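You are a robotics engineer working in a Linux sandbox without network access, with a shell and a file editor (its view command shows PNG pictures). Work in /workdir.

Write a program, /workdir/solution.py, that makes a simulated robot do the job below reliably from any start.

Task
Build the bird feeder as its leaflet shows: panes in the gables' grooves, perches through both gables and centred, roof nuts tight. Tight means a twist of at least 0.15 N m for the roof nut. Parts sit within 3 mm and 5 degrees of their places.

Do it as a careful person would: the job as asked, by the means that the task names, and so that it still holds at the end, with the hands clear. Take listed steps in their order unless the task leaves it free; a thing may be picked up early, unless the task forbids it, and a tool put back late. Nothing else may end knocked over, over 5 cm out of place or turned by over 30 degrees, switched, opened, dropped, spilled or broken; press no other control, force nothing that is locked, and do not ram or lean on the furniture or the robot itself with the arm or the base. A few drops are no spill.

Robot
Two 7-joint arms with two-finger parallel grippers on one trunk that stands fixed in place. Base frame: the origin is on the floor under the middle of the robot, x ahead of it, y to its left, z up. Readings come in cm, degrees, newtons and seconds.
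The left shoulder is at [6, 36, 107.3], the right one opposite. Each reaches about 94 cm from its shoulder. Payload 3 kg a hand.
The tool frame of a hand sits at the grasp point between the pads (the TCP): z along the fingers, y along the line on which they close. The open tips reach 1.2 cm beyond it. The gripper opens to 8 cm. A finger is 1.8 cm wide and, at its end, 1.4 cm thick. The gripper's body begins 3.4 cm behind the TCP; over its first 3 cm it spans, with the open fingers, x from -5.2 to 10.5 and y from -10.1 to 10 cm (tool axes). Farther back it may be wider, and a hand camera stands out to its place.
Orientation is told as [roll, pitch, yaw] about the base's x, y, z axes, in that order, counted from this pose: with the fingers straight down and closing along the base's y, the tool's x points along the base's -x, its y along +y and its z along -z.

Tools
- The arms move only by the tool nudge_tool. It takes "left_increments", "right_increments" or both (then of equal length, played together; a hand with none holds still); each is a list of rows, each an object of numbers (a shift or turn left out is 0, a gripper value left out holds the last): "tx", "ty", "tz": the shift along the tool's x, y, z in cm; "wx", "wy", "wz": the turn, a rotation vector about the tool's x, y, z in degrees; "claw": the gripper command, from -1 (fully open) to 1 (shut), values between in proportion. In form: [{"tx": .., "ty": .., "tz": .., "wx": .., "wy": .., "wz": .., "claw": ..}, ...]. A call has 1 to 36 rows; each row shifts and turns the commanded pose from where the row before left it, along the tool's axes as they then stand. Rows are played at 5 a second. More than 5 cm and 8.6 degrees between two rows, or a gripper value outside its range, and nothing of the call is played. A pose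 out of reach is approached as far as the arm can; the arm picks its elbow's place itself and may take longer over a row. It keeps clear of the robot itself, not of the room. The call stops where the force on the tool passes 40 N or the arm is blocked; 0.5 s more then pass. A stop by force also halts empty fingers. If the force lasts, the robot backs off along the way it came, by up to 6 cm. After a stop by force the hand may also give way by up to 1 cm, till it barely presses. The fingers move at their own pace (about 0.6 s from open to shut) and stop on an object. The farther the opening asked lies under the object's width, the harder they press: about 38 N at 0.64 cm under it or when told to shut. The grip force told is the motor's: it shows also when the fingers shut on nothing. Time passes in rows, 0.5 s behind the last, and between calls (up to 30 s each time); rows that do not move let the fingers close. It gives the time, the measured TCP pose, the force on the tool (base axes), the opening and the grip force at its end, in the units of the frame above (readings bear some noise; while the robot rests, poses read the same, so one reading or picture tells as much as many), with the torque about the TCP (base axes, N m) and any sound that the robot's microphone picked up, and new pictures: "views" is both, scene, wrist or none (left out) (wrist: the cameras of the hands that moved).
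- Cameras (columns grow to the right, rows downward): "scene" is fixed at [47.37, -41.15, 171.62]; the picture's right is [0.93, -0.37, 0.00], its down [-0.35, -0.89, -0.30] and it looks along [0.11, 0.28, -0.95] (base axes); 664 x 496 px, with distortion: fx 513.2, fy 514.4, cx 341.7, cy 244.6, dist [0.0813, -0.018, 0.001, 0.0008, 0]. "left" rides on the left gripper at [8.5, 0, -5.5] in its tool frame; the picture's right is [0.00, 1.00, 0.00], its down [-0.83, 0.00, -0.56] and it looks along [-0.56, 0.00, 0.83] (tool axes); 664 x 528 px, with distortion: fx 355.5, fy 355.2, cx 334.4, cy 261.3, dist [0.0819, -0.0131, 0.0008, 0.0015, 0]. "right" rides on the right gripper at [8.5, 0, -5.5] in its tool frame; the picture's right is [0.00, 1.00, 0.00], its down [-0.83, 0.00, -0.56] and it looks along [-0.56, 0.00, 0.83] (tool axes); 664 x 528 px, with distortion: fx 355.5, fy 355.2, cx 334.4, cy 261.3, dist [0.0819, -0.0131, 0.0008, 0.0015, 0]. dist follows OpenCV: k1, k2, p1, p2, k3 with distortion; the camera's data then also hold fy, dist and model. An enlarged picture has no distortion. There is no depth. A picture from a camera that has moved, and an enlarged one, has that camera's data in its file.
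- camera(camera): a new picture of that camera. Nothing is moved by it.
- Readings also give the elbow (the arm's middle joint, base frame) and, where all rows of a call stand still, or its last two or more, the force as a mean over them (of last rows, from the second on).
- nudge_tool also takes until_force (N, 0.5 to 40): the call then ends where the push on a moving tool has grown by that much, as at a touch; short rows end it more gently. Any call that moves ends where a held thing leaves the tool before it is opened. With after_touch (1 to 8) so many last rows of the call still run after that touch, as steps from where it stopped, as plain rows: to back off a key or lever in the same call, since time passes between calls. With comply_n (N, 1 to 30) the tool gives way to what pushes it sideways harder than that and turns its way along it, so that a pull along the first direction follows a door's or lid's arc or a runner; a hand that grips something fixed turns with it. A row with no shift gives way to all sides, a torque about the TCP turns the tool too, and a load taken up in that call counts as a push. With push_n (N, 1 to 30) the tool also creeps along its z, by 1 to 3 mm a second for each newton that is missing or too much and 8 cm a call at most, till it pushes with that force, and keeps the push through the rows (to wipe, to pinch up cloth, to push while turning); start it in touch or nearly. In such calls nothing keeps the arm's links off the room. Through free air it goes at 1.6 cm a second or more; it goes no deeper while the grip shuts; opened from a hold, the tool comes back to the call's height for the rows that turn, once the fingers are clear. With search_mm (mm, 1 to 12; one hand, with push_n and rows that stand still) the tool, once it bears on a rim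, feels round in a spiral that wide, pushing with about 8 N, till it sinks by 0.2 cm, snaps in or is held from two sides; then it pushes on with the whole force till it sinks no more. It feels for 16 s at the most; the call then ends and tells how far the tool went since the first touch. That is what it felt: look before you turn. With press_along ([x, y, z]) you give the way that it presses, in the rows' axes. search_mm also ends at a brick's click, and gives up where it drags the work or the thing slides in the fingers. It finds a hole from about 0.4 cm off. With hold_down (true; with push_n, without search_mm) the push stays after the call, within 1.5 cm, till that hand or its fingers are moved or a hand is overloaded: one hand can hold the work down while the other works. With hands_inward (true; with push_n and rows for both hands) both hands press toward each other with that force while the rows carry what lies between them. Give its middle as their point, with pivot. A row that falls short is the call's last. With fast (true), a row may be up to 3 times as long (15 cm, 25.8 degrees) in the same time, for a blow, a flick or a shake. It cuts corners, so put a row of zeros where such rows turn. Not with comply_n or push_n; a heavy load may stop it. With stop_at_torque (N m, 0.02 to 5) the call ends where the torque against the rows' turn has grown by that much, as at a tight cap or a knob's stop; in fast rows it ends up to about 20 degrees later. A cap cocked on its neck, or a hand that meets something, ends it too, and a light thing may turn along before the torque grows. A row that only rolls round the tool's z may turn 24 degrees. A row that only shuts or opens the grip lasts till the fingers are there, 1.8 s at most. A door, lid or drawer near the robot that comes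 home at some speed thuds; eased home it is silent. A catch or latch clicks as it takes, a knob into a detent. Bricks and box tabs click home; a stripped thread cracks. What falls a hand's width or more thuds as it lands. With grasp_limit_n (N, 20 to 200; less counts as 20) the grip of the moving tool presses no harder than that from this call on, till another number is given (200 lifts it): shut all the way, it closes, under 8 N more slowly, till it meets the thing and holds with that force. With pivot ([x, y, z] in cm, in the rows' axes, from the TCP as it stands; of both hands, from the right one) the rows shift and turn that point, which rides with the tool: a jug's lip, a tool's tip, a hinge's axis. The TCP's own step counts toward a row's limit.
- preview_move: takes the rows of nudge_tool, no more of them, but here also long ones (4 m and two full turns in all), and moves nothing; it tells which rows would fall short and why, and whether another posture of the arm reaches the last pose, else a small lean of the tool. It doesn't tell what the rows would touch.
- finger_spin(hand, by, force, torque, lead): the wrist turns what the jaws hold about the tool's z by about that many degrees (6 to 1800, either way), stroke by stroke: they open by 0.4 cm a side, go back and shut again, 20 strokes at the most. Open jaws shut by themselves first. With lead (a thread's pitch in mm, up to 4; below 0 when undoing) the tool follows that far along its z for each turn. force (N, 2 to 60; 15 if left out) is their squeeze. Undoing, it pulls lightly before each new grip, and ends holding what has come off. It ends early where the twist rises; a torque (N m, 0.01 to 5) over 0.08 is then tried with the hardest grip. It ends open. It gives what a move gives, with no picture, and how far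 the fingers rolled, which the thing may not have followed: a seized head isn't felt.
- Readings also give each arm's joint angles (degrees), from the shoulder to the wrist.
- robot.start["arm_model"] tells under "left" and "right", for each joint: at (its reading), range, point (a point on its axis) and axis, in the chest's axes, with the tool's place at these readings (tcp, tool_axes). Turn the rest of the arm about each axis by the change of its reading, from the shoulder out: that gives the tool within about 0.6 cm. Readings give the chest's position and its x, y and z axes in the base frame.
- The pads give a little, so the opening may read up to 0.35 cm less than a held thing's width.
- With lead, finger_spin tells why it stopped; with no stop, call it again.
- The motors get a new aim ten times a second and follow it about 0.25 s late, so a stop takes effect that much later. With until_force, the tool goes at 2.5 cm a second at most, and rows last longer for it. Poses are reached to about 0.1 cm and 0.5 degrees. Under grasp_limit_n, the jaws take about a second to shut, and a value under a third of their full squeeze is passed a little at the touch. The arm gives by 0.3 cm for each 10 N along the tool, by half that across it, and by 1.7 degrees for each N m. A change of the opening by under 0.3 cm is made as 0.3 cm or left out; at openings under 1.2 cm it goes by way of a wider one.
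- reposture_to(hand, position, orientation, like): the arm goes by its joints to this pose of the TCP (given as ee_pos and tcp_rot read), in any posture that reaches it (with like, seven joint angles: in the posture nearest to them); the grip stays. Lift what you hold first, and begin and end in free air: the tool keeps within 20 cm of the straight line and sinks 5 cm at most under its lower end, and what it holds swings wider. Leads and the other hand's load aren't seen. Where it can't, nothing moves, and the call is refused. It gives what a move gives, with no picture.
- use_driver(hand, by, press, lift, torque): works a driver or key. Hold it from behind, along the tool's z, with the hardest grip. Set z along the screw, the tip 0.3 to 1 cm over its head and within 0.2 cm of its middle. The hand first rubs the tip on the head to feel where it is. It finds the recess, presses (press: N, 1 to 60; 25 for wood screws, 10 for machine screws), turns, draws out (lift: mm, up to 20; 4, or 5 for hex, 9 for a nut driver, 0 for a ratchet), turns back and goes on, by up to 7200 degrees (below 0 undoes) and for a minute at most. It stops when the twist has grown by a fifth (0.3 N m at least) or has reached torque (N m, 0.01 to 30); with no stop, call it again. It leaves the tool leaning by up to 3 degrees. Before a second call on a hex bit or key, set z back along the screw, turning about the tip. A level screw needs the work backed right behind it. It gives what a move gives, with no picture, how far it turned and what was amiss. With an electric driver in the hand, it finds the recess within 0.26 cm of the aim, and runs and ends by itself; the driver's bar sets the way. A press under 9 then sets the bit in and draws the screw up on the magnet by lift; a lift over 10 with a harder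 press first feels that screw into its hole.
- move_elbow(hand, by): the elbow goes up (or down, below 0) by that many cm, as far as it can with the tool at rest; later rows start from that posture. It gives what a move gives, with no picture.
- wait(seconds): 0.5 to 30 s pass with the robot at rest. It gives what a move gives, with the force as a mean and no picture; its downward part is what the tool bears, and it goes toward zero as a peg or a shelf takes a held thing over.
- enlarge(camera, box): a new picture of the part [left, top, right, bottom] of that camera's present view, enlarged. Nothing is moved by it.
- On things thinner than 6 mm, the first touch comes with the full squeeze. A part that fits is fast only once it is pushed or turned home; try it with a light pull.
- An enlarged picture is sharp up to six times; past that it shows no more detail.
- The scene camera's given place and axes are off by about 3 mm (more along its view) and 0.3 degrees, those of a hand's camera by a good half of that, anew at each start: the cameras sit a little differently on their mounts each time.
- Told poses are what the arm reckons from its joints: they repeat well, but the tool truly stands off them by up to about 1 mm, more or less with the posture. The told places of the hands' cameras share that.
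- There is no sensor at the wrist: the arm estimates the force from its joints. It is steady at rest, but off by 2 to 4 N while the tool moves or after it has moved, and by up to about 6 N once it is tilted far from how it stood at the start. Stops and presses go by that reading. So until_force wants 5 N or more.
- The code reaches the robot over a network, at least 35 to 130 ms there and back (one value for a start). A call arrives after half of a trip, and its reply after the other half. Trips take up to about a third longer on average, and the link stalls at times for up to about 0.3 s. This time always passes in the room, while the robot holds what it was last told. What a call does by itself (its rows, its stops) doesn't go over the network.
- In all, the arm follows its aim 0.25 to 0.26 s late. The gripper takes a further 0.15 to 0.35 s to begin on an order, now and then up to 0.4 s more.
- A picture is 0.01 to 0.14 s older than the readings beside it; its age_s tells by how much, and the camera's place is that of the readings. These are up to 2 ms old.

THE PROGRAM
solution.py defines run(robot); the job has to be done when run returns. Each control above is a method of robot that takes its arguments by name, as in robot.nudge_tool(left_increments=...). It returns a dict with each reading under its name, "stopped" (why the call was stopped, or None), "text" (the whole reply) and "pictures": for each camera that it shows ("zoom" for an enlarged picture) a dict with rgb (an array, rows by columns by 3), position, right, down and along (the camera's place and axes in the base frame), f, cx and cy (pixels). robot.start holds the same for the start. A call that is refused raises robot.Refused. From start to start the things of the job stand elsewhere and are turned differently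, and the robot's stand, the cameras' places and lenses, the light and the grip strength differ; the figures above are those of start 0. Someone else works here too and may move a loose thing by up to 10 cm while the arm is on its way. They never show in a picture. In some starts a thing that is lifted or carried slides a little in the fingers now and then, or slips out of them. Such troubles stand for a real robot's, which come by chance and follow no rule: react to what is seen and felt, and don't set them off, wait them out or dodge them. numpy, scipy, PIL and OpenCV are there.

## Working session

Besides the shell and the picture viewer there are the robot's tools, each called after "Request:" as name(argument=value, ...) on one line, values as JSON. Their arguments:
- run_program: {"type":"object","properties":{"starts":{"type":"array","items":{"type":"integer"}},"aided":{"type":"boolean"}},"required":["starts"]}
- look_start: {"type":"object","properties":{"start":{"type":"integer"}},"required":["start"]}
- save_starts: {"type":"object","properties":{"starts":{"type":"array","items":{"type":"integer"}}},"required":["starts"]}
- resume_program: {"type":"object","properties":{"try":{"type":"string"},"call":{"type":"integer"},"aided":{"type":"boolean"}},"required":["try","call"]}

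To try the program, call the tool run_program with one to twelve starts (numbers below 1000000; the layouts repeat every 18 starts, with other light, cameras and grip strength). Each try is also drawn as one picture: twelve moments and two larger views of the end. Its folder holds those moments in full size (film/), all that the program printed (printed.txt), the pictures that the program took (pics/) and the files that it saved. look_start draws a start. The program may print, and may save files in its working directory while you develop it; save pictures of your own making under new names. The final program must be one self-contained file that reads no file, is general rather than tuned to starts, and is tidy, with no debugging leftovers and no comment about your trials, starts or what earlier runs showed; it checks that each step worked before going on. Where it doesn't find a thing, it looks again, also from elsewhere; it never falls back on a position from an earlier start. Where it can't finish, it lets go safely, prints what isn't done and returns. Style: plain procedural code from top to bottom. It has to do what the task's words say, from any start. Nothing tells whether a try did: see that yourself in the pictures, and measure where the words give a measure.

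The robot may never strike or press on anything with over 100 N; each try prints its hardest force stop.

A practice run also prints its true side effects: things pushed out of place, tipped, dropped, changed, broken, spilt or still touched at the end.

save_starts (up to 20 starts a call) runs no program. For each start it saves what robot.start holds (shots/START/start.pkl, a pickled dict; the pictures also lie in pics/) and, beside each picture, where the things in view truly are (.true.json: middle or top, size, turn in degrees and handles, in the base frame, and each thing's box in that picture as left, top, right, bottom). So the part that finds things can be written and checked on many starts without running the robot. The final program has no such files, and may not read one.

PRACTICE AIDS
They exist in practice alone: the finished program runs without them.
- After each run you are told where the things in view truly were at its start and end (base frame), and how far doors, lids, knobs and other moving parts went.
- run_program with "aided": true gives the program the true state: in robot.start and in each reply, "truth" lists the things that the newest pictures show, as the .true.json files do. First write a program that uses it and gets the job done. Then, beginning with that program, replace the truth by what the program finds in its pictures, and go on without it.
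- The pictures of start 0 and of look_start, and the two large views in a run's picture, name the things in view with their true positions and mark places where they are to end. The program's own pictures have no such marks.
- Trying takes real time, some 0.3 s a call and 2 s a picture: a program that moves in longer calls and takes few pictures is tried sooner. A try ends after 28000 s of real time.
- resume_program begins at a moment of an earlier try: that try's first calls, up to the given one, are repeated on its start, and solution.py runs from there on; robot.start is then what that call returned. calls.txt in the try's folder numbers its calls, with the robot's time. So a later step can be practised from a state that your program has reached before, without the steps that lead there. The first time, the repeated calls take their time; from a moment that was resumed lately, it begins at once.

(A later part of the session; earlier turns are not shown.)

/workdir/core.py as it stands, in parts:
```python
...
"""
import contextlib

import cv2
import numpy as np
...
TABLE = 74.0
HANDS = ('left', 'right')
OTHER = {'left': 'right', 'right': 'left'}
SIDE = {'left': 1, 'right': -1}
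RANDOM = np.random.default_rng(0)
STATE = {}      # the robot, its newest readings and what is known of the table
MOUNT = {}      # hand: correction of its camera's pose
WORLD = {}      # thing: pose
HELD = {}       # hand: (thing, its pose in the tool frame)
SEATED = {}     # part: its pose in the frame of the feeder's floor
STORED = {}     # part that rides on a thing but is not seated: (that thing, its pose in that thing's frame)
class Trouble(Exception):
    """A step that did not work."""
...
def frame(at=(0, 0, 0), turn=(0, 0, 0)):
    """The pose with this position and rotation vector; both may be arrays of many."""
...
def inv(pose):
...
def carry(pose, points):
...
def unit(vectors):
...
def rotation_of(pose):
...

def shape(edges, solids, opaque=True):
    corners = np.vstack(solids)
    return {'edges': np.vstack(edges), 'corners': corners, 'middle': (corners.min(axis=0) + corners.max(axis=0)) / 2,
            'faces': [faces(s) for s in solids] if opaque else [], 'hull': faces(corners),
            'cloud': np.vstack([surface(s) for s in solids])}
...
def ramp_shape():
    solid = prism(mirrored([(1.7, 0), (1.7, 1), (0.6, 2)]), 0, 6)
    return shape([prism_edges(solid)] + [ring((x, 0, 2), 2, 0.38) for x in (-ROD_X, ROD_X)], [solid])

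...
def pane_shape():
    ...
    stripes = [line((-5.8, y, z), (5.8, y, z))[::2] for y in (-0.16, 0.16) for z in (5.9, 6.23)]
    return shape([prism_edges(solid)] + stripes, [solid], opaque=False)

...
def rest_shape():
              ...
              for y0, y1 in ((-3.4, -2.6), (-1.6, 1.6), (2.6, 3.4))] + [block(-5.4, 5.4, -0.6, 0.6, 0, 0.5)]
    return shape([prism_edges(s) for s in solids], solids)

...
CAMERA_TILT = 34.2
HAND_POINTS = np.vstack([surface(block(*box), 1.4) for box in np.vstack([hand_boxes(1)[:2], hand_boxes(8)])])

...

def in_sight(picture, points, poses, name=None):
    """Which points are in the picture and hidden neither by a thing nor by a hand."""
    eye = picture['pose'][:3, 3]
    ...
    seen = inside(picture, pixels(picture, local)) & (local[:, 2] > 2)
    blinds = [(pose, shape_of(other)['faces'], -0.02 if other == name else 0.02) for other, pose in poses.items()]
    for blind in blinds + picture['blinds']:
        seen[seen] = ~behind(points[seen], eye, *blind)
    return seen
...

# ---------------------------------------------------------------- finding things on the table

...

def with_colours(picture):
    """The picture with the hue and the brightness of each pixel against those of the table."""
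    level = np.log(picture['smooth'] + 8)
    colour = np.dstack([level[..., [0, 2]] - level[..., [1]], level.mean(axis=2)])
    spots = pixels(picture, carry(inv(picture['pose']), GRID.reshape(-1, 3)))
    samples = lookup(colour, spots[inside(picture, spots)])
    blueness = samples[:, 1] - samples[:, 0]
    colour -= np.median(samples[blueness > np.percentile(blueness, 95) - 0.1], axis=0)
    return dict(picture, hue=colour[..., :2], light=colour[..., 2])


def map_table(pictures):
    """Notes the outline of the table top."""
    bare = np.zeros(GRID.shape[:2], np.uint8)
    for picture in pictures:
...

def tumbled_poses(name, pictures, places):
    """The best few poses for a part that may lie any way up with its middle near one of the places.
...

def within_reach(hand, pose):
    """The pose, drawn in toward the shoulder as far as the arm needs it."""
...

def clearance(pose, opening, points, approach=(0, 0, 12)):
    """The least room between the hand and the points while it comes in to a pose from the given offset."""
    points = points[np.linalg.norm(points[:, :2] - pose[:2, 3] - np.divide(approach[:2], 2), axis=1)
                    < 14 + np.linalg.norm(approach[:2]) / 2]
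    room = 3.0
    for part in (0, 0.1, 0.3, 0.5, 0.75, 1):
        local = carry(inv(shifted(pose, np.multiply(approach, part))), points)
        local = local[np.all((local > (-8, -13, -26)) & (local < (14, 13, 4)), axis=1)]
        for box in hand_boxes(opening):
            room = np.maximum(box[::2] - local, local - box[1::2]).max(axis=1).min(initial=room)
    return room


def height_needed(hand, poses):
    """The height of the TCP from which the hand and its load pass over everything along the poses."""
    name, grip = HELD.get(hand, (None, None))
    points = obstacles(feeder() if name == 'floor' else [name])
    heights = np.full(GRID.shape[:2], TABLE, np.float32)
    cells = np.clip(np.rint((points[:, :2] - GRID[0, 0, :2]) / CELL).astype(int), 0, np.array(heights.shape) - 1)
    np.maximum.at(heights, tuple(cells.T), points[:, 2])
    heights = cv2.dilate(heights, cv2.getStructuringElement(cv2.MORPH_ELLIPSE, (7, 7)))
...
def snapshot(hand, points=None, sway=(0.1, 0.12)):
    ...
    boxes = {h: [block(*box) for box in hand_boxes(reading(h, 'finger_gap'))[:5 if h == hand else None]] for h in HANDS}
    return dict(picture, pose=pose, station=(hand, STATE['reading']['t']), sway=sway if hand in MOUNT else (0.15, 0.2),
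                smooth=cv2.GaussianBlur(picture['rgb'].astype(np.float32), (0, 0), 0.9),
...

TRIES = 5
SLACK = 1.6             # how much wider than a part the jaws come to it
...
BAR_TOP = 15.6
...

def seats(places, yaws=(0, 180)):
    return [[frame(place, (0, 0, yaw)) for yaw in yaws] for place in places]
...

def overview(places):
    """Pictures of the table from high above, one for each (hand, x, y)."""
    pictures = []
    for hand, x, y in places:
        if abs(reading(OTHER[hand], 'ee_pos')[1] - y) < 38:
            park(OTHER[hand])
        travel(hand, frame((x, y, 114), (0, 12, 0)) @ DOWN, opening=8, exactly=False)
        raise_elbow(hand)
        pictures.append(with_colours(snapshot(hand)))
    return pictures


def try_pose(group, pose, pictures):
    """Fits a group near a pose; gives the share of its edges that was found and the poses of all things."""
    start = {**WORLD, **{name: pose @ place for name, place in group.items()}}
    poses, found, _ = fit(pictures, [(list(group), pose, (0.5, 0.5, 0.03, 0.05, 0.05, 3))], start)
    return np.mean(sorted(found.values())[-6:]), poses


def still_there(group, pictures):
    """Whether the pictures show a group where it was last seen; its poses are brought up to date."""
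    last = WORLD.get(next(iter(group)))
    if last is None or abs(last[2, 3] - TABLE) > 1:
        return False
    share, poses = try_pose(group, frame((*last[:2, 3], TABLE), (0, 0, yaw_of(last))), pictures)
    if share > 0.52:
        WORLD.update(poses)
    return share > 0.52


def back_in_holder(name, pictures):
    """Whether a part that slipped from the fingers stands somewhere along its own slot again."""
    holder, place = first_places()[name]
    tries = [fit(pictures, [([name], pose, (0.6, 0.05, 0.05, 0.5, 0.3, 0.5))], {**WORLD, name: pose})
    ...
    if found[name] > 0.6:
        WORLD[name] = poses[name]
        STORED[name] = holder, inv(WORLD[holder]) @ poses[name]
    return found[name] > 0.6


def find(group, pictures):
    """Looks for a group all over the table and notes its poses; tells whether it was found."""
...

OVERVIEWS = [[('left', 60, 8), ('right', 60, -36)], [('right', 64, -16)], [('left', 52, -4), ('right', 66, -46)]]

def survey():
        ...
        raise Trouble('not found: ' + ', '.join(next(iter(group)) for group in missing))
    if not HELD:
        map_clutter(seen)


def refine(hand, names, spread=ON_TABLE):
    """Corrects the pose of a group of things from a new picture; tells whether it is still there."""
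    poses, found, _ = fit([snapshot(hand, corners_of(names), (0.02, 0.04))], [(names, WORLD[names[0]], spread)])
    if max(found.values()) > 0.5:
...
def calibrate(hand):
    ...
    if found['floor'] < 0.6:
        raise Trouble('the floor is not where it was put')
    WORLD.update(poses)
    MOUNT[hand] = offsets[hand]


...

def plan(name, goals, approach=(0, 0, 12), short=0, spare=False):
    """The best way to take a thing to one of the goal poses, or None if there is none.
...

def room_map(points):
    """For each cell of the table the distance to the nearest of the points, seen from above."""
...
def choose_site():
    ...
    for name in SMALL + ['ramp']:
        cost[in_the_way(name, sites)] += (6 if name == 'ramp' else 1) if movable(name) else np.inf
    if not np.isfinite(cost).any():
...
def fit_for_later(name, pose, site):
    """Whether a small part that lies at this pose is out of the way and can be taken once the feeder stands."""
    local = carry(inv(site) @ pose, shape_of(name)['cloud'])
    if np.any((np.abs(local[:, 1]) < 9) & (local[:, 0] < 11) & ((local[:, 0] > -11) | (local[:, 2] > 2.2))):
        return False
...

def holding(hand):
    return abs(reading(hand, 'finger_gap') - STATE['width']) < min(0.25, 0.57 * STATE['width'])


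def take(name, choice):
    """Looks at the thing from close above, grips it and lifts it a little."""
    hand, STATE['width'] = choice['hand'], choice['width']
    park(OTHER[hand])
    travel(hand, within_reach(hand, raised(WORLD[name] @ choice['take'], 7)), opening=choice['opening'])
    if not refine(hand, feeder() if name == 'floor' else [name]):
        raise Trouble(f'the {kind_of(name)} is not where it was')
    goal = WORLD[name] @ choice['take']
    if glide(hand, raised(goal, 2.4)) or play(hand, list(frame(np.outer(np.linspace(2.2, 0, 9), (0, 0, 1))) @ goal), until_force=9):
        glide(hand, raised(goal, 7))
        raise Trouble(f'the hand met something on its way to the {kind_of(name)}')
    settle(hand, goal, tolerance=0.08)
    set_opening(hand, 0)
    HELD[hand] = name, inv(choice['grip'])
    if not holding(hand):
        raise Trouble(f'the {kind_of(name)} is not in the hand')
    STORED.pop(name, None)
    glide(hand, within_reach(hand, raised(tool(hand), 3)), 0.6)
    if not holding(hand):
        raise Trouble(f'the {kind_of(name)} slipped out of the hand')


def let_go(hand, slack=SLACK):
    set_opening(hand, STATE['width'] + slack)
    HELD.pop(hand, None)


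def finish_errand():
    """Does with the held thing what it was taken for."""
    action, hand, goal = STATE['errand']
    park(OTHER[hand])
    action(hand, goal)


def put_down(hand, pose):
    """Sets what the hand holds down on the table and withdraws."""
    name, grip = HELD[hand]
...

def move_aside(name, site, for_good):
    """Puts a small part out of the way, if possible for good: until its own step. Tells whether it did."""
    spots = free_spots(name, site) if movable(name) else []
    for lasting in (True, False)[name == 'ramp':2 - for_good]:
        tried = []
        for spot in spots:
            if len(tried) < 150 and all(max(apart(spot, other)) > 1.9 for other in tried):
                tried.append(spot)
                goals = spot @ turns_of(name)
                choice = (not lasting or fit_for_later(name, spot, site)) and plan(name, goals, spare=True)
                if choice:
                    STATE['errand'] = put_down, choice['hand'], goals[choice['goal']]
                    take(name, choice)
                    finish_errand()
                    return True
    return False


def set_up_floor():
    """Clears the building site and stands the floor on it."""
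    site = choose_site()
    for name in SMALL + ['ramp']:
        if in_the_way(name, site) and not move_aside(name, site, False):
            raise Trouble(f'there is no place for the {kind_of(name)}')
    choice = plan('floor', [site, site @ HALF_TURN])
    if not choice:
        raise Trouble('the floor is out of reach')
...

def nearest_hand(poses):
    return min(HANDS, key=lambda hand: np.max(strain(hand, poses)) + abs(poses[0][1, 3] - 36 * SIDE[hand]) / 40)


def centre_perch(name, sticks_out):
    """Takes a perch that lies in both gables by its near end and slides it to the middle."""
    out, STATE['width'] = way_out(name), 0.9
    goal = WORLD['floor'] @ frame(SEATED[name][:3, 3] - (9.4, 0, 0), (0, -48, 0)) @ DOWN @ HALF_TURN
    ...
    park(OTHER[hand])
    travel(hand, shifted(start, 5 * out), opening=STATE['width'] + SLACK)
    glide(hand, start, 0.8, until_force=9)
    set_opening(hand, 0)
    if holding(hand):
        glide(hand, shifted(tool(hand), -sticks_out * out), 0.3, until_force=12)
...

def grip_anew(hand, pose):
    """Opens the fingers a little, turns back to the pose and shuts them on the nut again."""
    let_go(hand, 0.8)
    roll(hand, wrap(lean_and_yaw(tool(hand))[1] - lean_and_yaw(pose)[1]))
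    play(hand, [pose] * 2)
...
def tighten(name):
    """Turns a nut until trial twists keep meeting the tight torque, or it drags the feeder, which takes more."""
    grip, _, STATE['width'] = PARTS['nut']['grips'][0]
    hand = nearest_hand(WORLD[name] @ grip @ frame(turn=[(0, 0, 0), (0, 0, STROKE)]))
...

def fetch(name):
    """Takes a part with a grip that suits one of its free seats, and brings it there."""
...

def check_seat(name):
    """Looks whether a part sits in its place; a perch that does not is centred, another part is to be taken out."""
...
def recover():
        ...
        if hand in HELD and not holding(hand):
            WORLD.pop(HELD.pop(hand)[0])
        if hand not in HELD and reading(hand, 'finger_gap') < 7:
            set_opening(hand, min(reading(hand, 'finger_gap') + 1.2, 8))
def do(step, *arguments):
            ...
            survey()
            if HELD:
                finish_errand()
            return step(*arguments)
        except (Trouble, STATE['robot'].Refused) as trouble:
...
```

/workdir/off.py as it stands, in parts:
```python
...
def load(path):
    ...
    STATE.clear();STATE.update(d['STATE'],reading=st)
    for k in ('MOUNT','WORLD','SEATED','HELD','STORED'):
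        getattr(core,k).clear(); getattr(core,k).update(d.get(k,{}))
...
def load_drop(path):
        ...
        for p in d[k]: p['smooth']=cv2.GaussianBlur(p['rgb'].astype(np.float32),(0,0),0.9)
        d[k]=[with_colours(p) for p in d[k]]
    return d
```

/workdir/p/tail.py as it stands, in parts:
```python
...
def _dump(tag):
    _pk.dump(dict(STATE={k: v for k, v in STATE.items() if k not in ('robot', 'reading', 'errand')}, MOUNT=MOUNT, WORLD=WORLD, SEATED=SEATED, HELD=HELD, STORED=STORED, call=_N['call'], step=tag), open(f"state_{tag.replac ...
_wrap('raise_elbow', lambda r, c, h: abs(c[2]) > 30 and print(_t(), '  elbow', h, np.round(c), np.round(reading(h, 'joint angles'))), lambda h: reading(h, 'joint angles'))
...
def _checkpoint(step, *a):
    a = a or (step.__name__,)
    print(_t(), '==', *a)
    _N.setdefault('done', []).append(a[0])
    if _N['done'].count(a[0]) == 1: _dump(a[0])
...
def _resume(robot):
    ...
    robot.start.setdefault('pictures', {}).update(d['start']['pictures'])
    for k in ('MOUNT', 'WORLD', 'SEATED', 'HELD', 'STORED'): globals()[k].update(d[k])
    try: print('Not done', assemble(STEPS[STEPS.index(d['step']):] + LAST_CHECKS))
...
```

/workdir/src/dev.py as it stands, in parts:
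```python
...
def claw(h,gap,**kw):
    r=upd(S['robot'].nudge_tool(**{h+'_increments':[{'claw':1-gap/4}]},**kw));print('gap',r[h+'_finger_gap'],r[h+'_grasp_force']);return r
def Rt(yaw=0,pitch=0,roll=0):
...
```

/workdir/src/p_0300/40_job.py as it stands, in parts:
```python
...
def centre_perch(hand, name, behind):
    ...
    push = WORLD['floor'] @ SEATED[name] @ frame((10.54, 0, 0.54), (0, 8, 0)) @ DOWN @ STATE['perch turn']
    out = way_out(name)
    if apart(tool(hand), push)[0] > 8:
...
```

View /tmp/a.png

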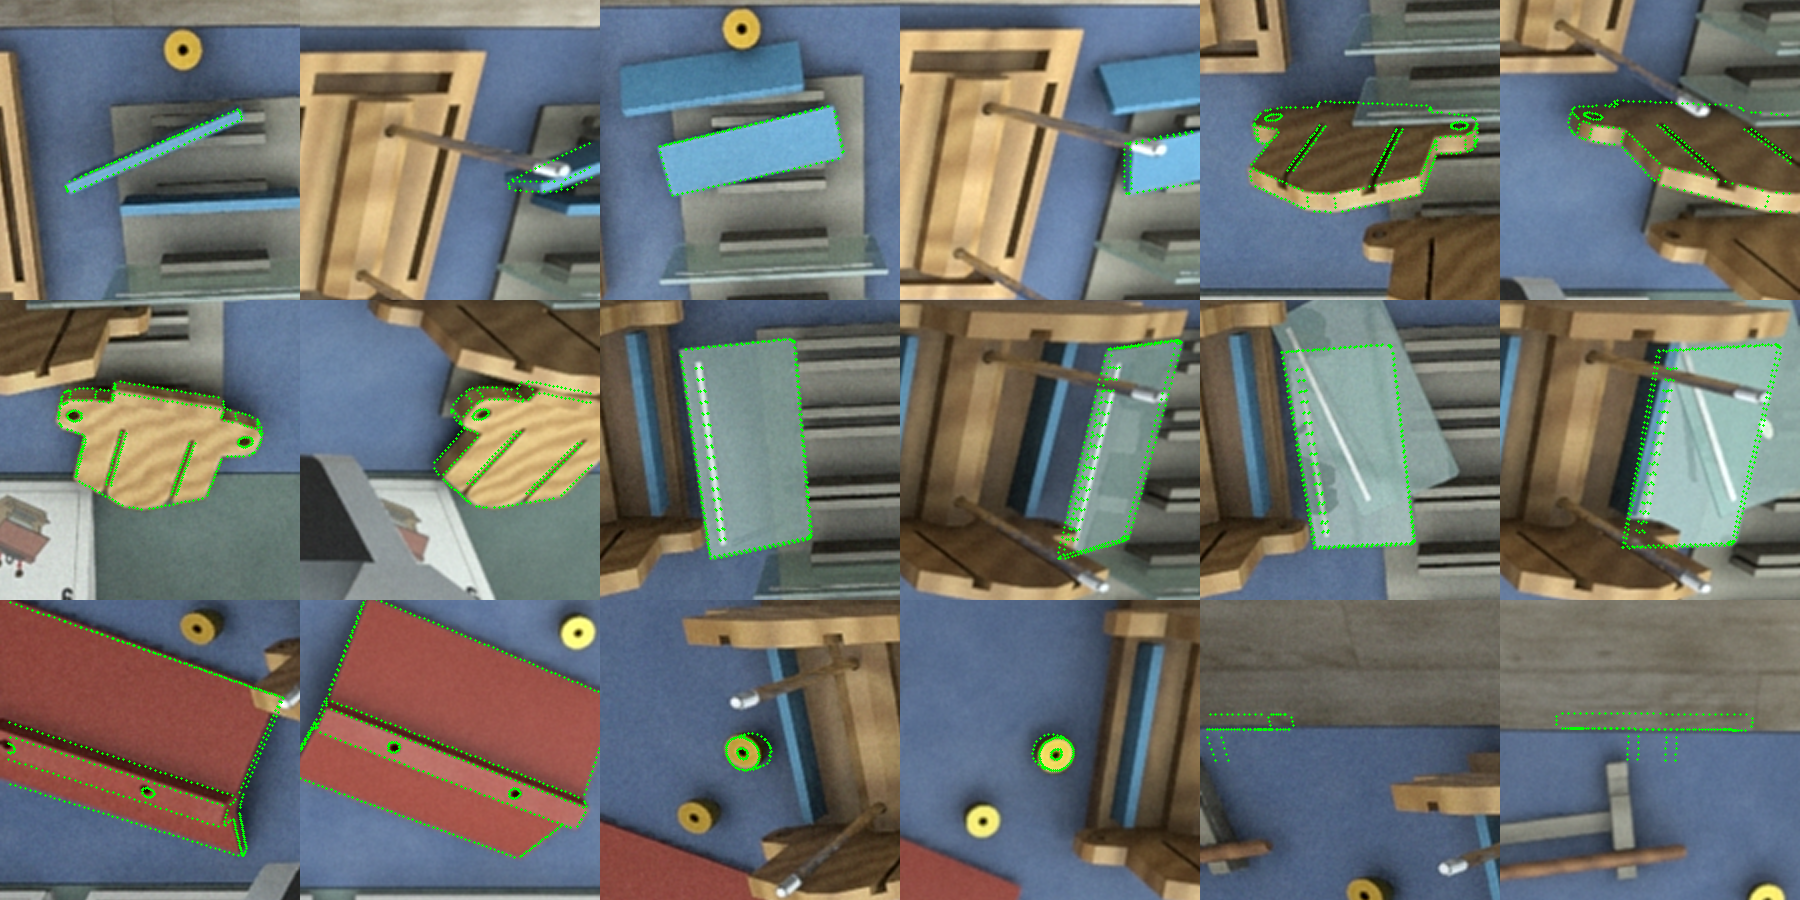

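```bash
cd /workdir && cat > e.py <<'E'
from ed import *
# ---------- geometry
sub(G,"SEATED = {} ","GAPS = {}       # hand: the least and the greatest opening at which it holds what it should\nSEATED = {} ")
between(G,"HAND_POINTS =",None,'''

def hand_points(opening, step):
    return np.vstack([surface(block(*box), step) for box in hand_boxes(opening)])


HAND_POINTS = np.vstack([hand_points(1, 1.4), hand_points(8, 1.4)])

''')
# ---------- vision
sub(V,'''def in_sight(picture, points, poses, name=None):
    """Which points are in the picture and hidden neither by a thing nor by a hand."""''','''def in_sight(picture, points, poses, name=None):
    """Which points of a thing, or of the table, are in the picture and hidden neither by a thing nor by a hand."""''')
sub(V,"""    blinds = [(pose, shape_of(other)['faces'], -0.02 if other == name else 0.02) for other, pose in poses.items()]
""","""    blinds = [(pose, shape_of(other)['faces'], -0.02 if other == name else 0.02) for other, pose in poses.items()
              if name is None or kind_of(other) != 'pane']
""")
sub(G,"def shape(edges, solids, opaque=True):","def shape(edges, solids):")
sub(G," for s in solids] if opaque else [],"," for s in solids],")
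sub(G,", [solid], opaque=False)",", [solid])")
between(V,"def with_colours(","def map_table(",'''def with_colours(picture):
    """The picture with the hue and the brightness of each pixel against those of the table in that camera."""
    level = np.log(picture['smooth'] + 8)
    colour = np.dstack([level[..., [0, 2]] - level[..., [1]], level.mean(axis=2)])
    if picture['hand'] not in TINT:
        spots = pixels(picture, carry(inv(picture['pose']), GRID.reshape(-1, 3)))
        samples = lookup(colour, spots[inside(picture, spots)])
        blueness = samples[:, 1] - samples[:, 0]
        TINT[picture['hand']] = np.median(samples[blueness > np.percentile(blueness, 95) - 0.1], axis=0)
    colour -= TINT[picture['hand']]
    return dict(picture, hue=colour[..., :2], light=colour[..., 2])


''')
sub(G,"WORLD = {} ","TINT = {}       # hand: the table's colour in its camera\nBEFORE = {}     # place of an overview: its picture from when all things were last found\nWORLD = {} ")
sub(M,"return dict(picture, pose=pose, station","return dict(picture, pose=pose, hand=hand, station")
between(V,"def tumbled_poses(",None,'''def changed_places(name, pictures):
    """Points over the table where something like the part has newly appeared."""
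    points = np.vstack([GRID[::2, ::2][STATE['top'][::2, ::2]] + (0, 0, z) for z in (0.5, 2, 4, 7)])
    blur, votes = 1 + 1.5 * np.median(np.ptp(shape_of(name)['corners'], axis=0)), np.zeros(len(points))
    for picture in pictures:
        spots = pixels(picture, carry(inv(picture['pose']), points))
        votes += lookup(cv2.GaussianBlur(colour_map(picture, name) * picture.get('changed', 0), (0, 0), blur), spots)
    return points[votes > max(0.5 * votes.max(), 0.15)]


def any_way_up(name, places, count=6000):
    """Random poses of a part with its middle at one of the places."""
    turns = Rotation.random(count, RANDOM).as_rotvec(degrees=True)
    return frame(places[RANDOM.integers(len(places), size=count)], turns) @ frame(-shape_of(name)['middle'])


def improved(name, pictures, poses):
    """The best few poses of a part that come of improving the better of many guesses in ever smaller steps."""
    shape = shape_of(name)
    centre, size = frame(shape['middle']), np.ptp(shape['corners'], axis=0).max()
    marks = 0.85 * shape['cloud'][RANDOM.integers(len(shape['cloud']), size=40)] + 0.15 * shape['middle']
    edges, maps = shape['edges'][::len(shape['edges']) // 90 + 1], [colour_map(picture, name) for picture in pictures]

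    def merit(poses, blur):
        poses[:, 2, 3] -= np.minimum(lowest(name, poses), 0)
        total = 0
        for picture, suits in zip(pictures, maps):
            local = carry(inv(picture['pose']) @ poses, marks)
            spots = pixels(picture, local)
            spread = (spots - spots.mean(axis=1, keepdims=True)) * local[..., 2:].mean(axis=1, keepdims=True) / picture['f']
            area = np.abs(np.linalg.det(np.swapaxes(spread, 1, 2) @ spread)) ** 0.2
            total += area * (0.15 + lookup(suits, spots).mean(axis=1)) * (0.05 + agreement(picture, edges, poses, blur))
        return total

    score = merit(poses, 0.05 * size)
    for keep, width in ((100, 1), (70, 0.7), (50, 0.5), (35, 0.35), (25, 0.25), (16, 0.15), (12, 0.1), (8, 0.05)):
        steps = RANDOM.normal(size=(keep, 3000 // keep, 6)) * width * RANDOM.uniform(0.3, 1, (keep, 3000 // keep, 1))
        steps[:, 0] = 0
        steps = frame(steps.reshape(-1, 6)[:, :3] * (0.3 + size / 10), steps.reshape(-1, 6)[:, 3:] * 22)
        trials = np.repeat(poses[np.argsort(-score)[:keep]], 3000 // keep, axis=0) @ centre @ steps @ inv(centre)
        scores = merit(trials, 0.04 + 0.04 * size * width).reshape(keep, -1)
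        poses, score = trials.reshape(keep, -1, 4, 4)[np.arange(keep), scores.argmax(axis=1)], scores.max(axis=1)
    return list(poses[np.argsort(-score)[:3]])


def best_fit(name, pictures, guesses):
    """Fits a part from each guess; gives the pose that suits the pictures best, and the share of its edges found."""
    maps, results = [colour_map(picture, name) for picture in pictures], []
    for guess in guesses:
        poses, found, sways = fit(pictures, [([name], middle_of(name, guess), (0.2, 0.2, 0.2, 2, 2, 2))], {**WORLD, name: guess})
        hits, colours = [[]], [[0]]
        for picture, suits in zip(pictures, maps):
            view, cloud = dict(picture, pose=picture['pose'] @ sways[picture['station']]), carry(poses[name], shape_of(name)['cloud'])
            match = match_edges(view, name, poses, 0.08)
            hits.append(match['hit'] * (1 + match['weight']) - 1 if match else [])
            colours.append(lookup(suits, pixels(view, carry(inv(view['pose']), cloud[in_sight(view, cloud, poses, name)]))))
        colour = np.concatenate(colours).mean()
        results.append((np.concatenate(hits).sum() * (0.3 + colour), found[name] * (colour > 0.2), poses[name]))
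    _, share, pose = max(results, key=lambda result: result[0])
    return pose, share
''')
# ---------- motion
between(M,"def clearance(","def height_needed(",'''def clearance(pose, opening, points, approach=(0, 0, 12)):
    """The least room between the hand and the points while it comes in to a pose from the given offset."""
    room, points, back = 3.0, carry(inv(pose), points), np.array(approach) @ pose[:3, :3]
    for part in (0, 0.1, 0.3, 0.5, 0.75, 1):
        local = points - part * back
        local = local[np.all((local > (-8, -13, -26)) & (local < (14, 13, 4)), axis=1)]
        for box in hand_boxes(opening):
            room = np.maximum(box[::2] - local, local - box[1::2]).max(axis=1).min(initial=room)
            if room < 0.1:
                return room
    return room


def over_table(poses, opening):
    """For many poses, whether the hand stays over the table top; its fingertips may just touch it."""
    heights = carry(poses, np.vstack([block(*box) for box in hand_boxes(opening)]))[..., 2] - TABLE
    return (heights[..., :16].min(axis=-1) > -0.1) & (heights[..., 16:].min(axis=-1) > 0.25)


''')
sub(M,"""def within_reach(""",'''def nearest_hand(poses):
    return min(HANDS, key=lambda hand: min(np.max(strain(hand, poses)), 99) + abs(poses[0][1, 3] - 36 * SIDE[hand]) / 40)


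def within_reach(''')
between(J,"def nearest_hand(","def centre_perch(","")
# ---------- job: parts
between(J,"def seats(","# ---------------------------------------------------------------- finding",'''def pinches(axis, width, xs, zs):
    """Places where a part may be pinched from any side, as (the axis along which the jaws shut, width, point)."""
    return [(axis, width, (x, 0, z)) for x in sorted({*xs, *np.negative(xs)}) for z in zs]


def seats(places, yaws=(0, 180)):
    return [[frame(place, (0, 0, yaw)) for yaw in yaws] for place in places]


# entry: how far before its seat a part first meets the feeder; short: how far before it the hand lets go;
# sinks: how much lower it comes to rest; grips: those with which it can be brought to its seat
PARTS = {
    'floor': {'grips': grips(0.6, [(ROD_X, 14.3, 0)], (0, -15, 15), (90, 270)) + grips(0.6, [(ROD_X, 14.3, 1)], (0, -15, 15), (0, 180)),
              'pinches': []},
    'ramp': {'entry': ROD_TOP - 2, 'short': 6.8, 'grips': grips(3.4, [(-1.45, 1.4, 0), (-1.45, 1.65, 1)]),
             'pinches': pinches(1, 3.4, (0, 2.5, 4, 5.2), [0.6]) + pinches(2, 2, (0, 2.5, 5.2), [1]), 'seats': seats([(0, 0, 2)])},
    'fence': {'entry': 1.2, 'short': 0, 'grips': grips(0.6, [(0, 3.8, 0), (0, 2.8, -1)]),
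              'pinches': pinches(2, 3.15, (0, 1.2, 2.4, 3.6, 4.6), [1.64]) + pinches(1, 0.6, (0, 2.4, 4.6), (0.9, 1.64, 2.4)),
              'seats': seats([(0, 4.6, 0.8), (0, -4.6, 0.8)])},
    'gable': {'entry': 1.1, 'short': 0,
              'grips': [grip for s, yaw in ((1, 0), (-1, 180)) for grip in
                        grips(1.2, [(-3.9 * s, 9.2, 0)], (0, -10, -20, -30, -40, -50), (yaw,))
                        + grips(1.2, [(3.9 * s, 9.2, 1)], (0, 10, 20, 30, 40, 50), (yaw,))],
              'pinches': pinches(2, 3.4, [6.45], [2.9]) + pinches(1, 1.2, [6.2], [2.9]) + pinches(1, 1.2, [4], (6.5, 9))
              + pinches(1, 1.2, (0, 2.5), (1.2, 10)),
              'seats': seats([(6.8, 0, 0.9)], (90,)) + seats([(-6.8, 0, 0.9)], (-90,))},
    'pane': {'entry': 7.6, 'short': 0, 'grips': grips(0.3, [(0, 6.4, 0)], (0, -10, 10, 20)),
             'pinches': pinches(2, 7, (0, 0.9, 1.8, 2.7, 3.6, 4.5, 5.5), [3.5]) + pinches(1, 0.3, (0, 2.8, 5.6), (0.9, 3.5, 6.1)),
             'seats': seats([(0, 2.6, 4.38), (0, -2.6, 4.38)])},
    'perch': {'entry': 16.9, 'short': 2.6, 'sinks': 0.08, 'grips': grips(0.9, [(8.3, 0, 0), (8.3, 0.82, 1)], yaws=(0, 180)),
              'pinches': pinches(1, 0.9, (0, 2, 4, 6, 8.3), [0]),
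              'seats': [[frame((0, 6.4 * s, 3.78), (-roll * s, 0, 0)) @ HALF_TURN for roll in (4, 8, 14)] for s in (1, -1)]},
    'roof': {'entry': 3.8, 'short': 0, 'grips': grips(1.8, [(0, 5.3, 0)]),
             'pinches': pinches(1, 1.8, (0, 3, 6, 8.5), [4.6]), 'seats': seats([(0, 0, 9.6)])},
    'bar': {'entry': ROD_TOP - 14.8, 'short': 0, 'grips': grips(1.6, [(0, 1.38, 0)]),
            'pinches': pinches(1, 1.6, (0, 3, 4.7), [0.4]) + pinches(2, 0.8, (3, 4.7), [0.4]) + pinches(0, 2.8, [0], [2.4]),
            'seats': seats([(0, 0, 14.8)])},
    'nut': {'entry': 0, 'short': 0, 'sinks': ROD_TOP - BAR_TOP, 'grips': grips(2.2, [(0, 1.9, 0)]),
            'pinches': pinches(1, 2.2, [0], [1.25]), 'seats': seats([(ROD_X, 0, ROD_TOP), (-ROD_X, 0, ROD_TOP)], (STROKE / 2,))},
}
STEPS = ['ramp', 'fence 1', 'fence 2', 'gable 1', 'gable 2', 'pane 1', 'pane 2', 'perch 1', 'perch 2', 'roof', 'bar',
         'nut 1', 'nut 2']
LAST_CHECKS = ['nut 1', 'perch 1', 'perch 2']      # tightening the other nut may have disturbed these
SMALL = ['bar', 'nut 1', 'nut 2']


def part_of(name):
    return PARTS[kind_of(name)]


def feeder():
    return ['floor'] + list(riders('floor'))


def finished_feeder(site):
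    """The poses of all parts of a feeder that stands at this site."""
    places = {f'{kind} {i}': seat[0] for kind, part in PARTS.items() for i, seat in enumerate(part.get('seats', ()), 7)}
    return {'floor 7': site, **{name: site @ seat for name, seat in places.items()}}


''')
sub(J,"TRIES = 5","TRIES = 9")
# ---------- finding
between(J,"def overview(","def back_in_holder(",'''def overview(places):
    """Pictures of the table from high above, one for each (hand, x, y)."""
    pictures = []
    for hand, x, y in places:
        if abs(reading(OTHER[hand], 'ee_pos')[1] - y) < 38:
            park(OTHER[hand])
        travel(hand, frame((x, y, 114), (0, 12, 0)) @ DOWN, opening=8, exactly=False)
        raise_elbow(hand)
        pictures.append(dict(with_colours(snapshot(hand)), place=(hand, x, y)))
        if (hand, x, y) in BEFORE:
            pictures[-1]['changed'] = changes(pictures[-1], BEFORE[hand, x, y])
    return pictures


def try_pose(group, pose, pictures):
    """Fits a group near a pose; gives the share of its edges that was found and the poses of all things."""
    start = {**WORLD, **{name: pose @ place for name, place in group.items()}}
    poses, found, _ = fit(pictures, [(list(group), frame(pose[:3, 3]), (0.5, 0.5, 0.03, 0.05, 0.05, 3))], start)
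    return np.mean(sorted(found.values())[-6:]), poses


def still_there(group, pictures):
    """Whether the pictures show a group where it was last seen; its poses are brought up to date."""
    name = next(iter(group))
    if name not in WORLD or name in LOST:
        return False
    share, poses = try_pose(group, at_rest(name, WORLD[name]) @ inv(group[name]), pictures)
    if share > 0.52:
        WORLD.update(poses)
    return share > 0.52


''')
sub(G,"GAPS = {} ","LOST = {}       # part that slipped from the fingers, or was disturbed: where it was at that moment\nGAPS = {} ")
between(J,"def find(","OVERVIEWS =",'''def close_views(name, pose):
    """Pictures of a part's surroundings from its left, from the front and from its right."""
    middle, pictures = middle_of(name, pose)[:3, 3], []
    around = middle + block(-1, 1, -1, 1, -0.3, 0.3) * (2 + np.ptp(shape_of(name)['corners'], axis=0).max() / 2)
    for bearing in (100, 180, 260):
        view = viewpoint((*middle[:2], max(middle[2], TABLE + 2)), bearing, 60, 33)
        hand = nearest_hand(view[None])
        park(OTHER[hand])
        travel(hand, within_reach(hand, view), opening=8, exactly=False)
        pictures.append(with_colours(snapshot(hand, around)))
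    return pictures


def find_tumbled(name, pictures, guesses):
    """Looks for a part that may lie any way up, and then at the likeliest place from close by."""
    places = changed_places(name, pictures)
    if name in LOST:
        below = frame((*LOST[name][:2], TABLE + 4))[:3, 3] + RANDOM.normal(size=(len(places) // 2 + 50, 3)) * 2.5
        places = np.vstack([places, below])
    guesses = guesses + (improved(name, pictures, any_way_up(name, places)) if len(places) else [])
    pose, share = best_fit(name, pictures, guesses) if guesses else (None, 0)
    if share < 0.4:
        return None
    views, centre = close_views(name, pose), frame(shape_of(name)['middle'])
    near = middle_of(name, pose)[:3, 3] + RANDOM.normal(size=(500, 3)) * 0.7
    pose, _ = best_fit(name, views, [pose] + improved(name, views, any_way_up(name, near)))
    pose, share = best_fit(name, views, pose @ centre @ frame(turn=180 * np.eye(4, 3, -1)) @ inv(centre))
    return {**WORLD, name: at_rest(name, pose)} if share > 0.6 else None


def find(group, pictures):
    """Looks for a group all over the table and notes its poses; tells whether it was found."""
    last = {name: WORLD.pop(name) for name in group if name in WORLD}
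    name, results = next(iter(group)), []
    if name in first_places() and back_in_holder(name, pictures):
        return True
    for colour, pose in likely_poses(group, pictures):
        pose = pose @ HALF_TURN if name == 'floor' and pose[0, 0] < 0 else pose
        if colour > 0.25 and all(apart(pose, other)[0] > 1.5 for other in WORLD.values()):
            share, poses = try_pose(group, pose, pictures)
            results += [(share * (0.5 + colour), poses)] * int(share > 0.6)
    result = max(results, key=lambda entry: entry[0])[1] if results else None
    if BEFORE and len(group) == 1 and kind_of(name) in PARTS:
        result = find_tumbled(name, pictures, [poses[name] for _, poses in results] + list(last.values()))
    WORLD.update(result or last)
    return result is not None


''')
sub(J,"""    if not HELD:
        map_clutter(seen)
""","""    if not HELD:
        LOST.clear()
        BEFORE.clear()
        BEFORE.update({picture['place']: picture for picture in seen})
        map_clutter(seen)
""")
sub(J,"[(names, WORLD[names[0]], spread)])","[(names, frame(WORLD[names[0]][:3, 3]), ON_TABLE)])")
sub(J,"def refine(hand, names, spread=ON_TABLE):","def refine(hand, names):")
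# ---------- planning
between(J,"def plan(","def room_map(",'''def can_be_had(name, options, most=np.inf):
    """Those ways to take a part that a hand reaches and has room for, cheapest first; only one of each family.

    A way has the tool's pose in the part's frame when it comes ('take') and once the jaws are shut ('grip').
    """
    poses = WORLD[name] @ np.array([option['take'] for option in options] + [frame()])
    points = obstacles()
    points = points[np.linalg.norm(points - WORLD[name][:3, 3], axis=1) < 30]
    costs = {hand: strain(hand, poses) + np.abs(poses[:, 1, 3] - 36 * SIDE[hand]) / 40 for hand in HANDS}
    cheapest = np.minimum(*costs.values())[:-1] + [option['cost'] for option in options]
    ways, families = [], set()
    for i in np.argsort(cheapest)[:np.isfinite(cheapest).sum()]:
        option, family = options[i], options[i].get('family', i)
        if family not in families and len(families) < most and over_table(poses[i], option['opening']):
            room = clearance(poses[i], option['opening'], points, 12 * option['up'])
            if room > 0.12:
                families.add(family)
                ways += [dict(option, hand=hand, cost=option['cost'] + cost[i] + 6 * max(0.7 - room, 0))
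                         for hand, cost in costs.items() if cost[i] < np.inf]
    return sorted(ways, key=lambda way: way['cost'])


def upward(pose):
    """The steepest way in which the jaws can leave a pose without moving across their gap."""
    return unit((0, 0, 1) - pose[2, 1] * pose[:3, 1])


def usual_ways(name):
    """Ways to take a part with one of its own grips. At the edge of reach the jaws may come a little tilted."""
    tilts = (0,) if kind_of(name) in ('floor', 'nut') else (0, -2.5, 2.5, -5, 5) + (-7.5, 7.5) * (name not in STORED)
    return can_be_had(name, [{'take': turn @ frame(turn=(tilt, 0, 0)) @ grip, 'grip': grip, 'cost': cost + 2 * abs(tilt),
                              'width': width, 'opening': width + SLACK + 2 * abs(np.radians(tilt)) * grip[2, 3],
                              'up': upward(WORLD[name] @ turn @ grip)}
                             for grip, cost, width in part_of(name)['grips'] for turn in turns_of(name) for tilt in tilts
                             if (WORLD[name] @ turn @ grip)[2, 2] < -0.4])


def around(axis, point, step):
    """Poses of the tool at a point that shut along an axis, from all sides and with the camera either way."""
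    jaws = frame(point, [(0, 0, 90), (0, 0, 0), (90, 0, 0)][axis])
    return [jaws @ frame(turn=(0, angle, 0)) @ turn for angle in range(0, 360, step) for turn in (frame(), HALF_TURN)]


def other_ways(name):
    """Ways to pinch a part however it lies. Jaws that come askew turn it as they shut."""
    options, spins = [], turns_of(name)[:9] if kind_of(name) == 'nut' else [frame()]
    skews = [(0, 0)] + [(tilt, 0) for tilt in (-8, 8, -16, 16, -24, 24)] + [(0, yaw) for yaw in (-25, 25, -50, 50)]
    depths = [(frame((0, 0, reach - 1.2)), 2 * (1.2 - reach)) for reach in (1.2, 0.6, 0.36, 0.22, 0.1)]
    for (axis, width, point), (s, spin), (tilt, yaw) in itertools.product(part_of(name)['pinches'], enumerate(spins), skews):
        skew, slant = frame(turn=(tilt, 0, yaw)), np.radians(abs(tilt + yaw))
        opening = width * (1 / np.cos(slant) if yaw or width < 2 else 1) + 1.8 * np.tan(slant) * (yaw != 0 or width < 2) + 1.2
        for side, jaws in enumerate(around(axis, point, 15)) if opening < 8.3 else ():
            pose = WORLD[name] @ spin @ jaws @ skew
            if pose[2, 2] < -0.45 and abs(pose[2, 1]) < 0.65:
                cost = abs(point[0]) / 5 + (abs(tilt) + abs(yaw) / 2) / 4 + 8 * (1 + pose[2, 2])
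                options += [{'take': spin @ jaws @ skew @ depth, 'grip': jaws @ depth, 'cost': cost + shallow, 'width': width,
                             'opening': min(opening, 8), 'up': upward(pose), 'family': (axis, s, side), 'pinch': True}
                            for depth, shallow in depths]
    return can_be_had(name, options, 24)


def plan(name, ways, goals, approach=(0, 0, 12), short=0):
    """The best of the ways to take a thing for bringing it to one of the goal poses, or None if there is none."""
    options, points, rooms, best = [], obstacles([name]), {}, {'cost': np.inf}
    for way in ways:
        ends = shifted(np.array(goals), short * unit(np.array(approach))) @ way['grip']
        costs = strain(way['hand'], ends) + strain(way['hand'], shifted(ends, approach) if approach[2] < 1 else ends)
        options += [dict(way, cost=way['cost'] + costs[j], goal=j, end=ends[j])
                    for j in np.nonzero((costs < np.inf) & over_table(ends, way['width'] + SLACK))[0]]
    for option in sorted(options, key=lambda option: option['cost']):
        if option['cost'] < best['cost']:
            key = option['end'].tobytes()
            rooms[key] = rooms.get(key) or clearance(option['end'], min(option['width'] + SLACK, 8), points, approach)
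            option['cost'] += 6 * max(0.7 - rooms[key], 0) if rooms[key] > 0.12 else np.inf
            best = min(best, option, key=lambda option: option['cost'])
    return best if best['cost'] < np.inf else None


''')
sub(G,"import contextlib\n","import contextlib\nimport itertools\n")
sub(J,"if movable(name) else np.inf","if usual_ways(name) or other_ways(name) else np.inf")
sub(J,"""    local = carry(inv(site) @ pose, shape_of(name)['cloud'])
    if np.any(""","""    local = carry(inv(site) @ pose, shape_of(name)['cloud'])
    if pose[2, 2] < 0.9 or np.any(""")
# ---------- taking
between(J,"def holding(","def put_down(",'''def holding(hand):
    return GAPS[hand][0] < reading(hand, 'finger_gap') < GAPS[hand][1]


def shut_on(hand, width, pinch=False):
    """Shuts the jaws; tells whether they hold something of about that width."""
    set_opening(hand, 0)
    GAPS[hand] = (max(width - 0.25 - 0.7 * pinch, 0.43 * width), width + 0.25 + 0.9 * pinch)
    return holding(hand)


def expect_held(hand):
    if not holding(hand):
        raise Trouble(f'the {kind_of(HELD[hand][0])} is not in the hand')


def take(name, choice):
    """Looks at the thing from close above, grips it and lifts it a little."""
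    hand, up = choice['hand'], choice['up']
    park(OTHER[hand])
    travel(hand, within_reach(hand, shifted(WORLD[name] @ choice['take'], 7 * up)), opening=choice['opening'])
    if not refine(hand, feeder() if name == 'floor' else [name]):
        raise Trouble(f'the {kind_of(name)} is not where it was')
    goal = WORLD[name] @ choice['take']
    if not (glide(hand, shifted(goal, 2.4 * up)) or play(hand, [shifted(goal, d * up) for d in np.linspace(2.2, 0, 10)], until_force=9)):
        settle(hand, goal, 0.4 * up, 0.08)
    elif apart(tool(hand), goal)[0] > 0.3:
        glide(hand, within_reach(hand, shifted(goal, 7 * up)))
        raise Trouble(f'the hand met something on its way to the {kind_of(name)}')
    shut_on(hand, choice['width'], 'pinch' in choice)
    HELD[hand], STATE['taken from'] = (name, inv(choice['grip'])), WORLD[name]
    STORED.pop(name, None)
    expect_held(hand)
    glide(hand, within_reach(hand, shifted(tool(hand), 3 * up)), 0.6)
    expect_held(hand)


def let_go(hand, slack=SLACK):
    set_opening(hand, min(reading(hand, 'finger_gap') + 0.1 + slack, 8))
    HELD.pop(hand, None)


def finish_errand():
    """Does with the held thing what it was taken for."""
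    while HELD:
        action, hand, goal = STATE['errand']
        park(OTHER[hand])
        action(hand, goal)


''')
between(J,"def move_aside(","def set_up_floor(",'''def move_aside(name, site, for_good):
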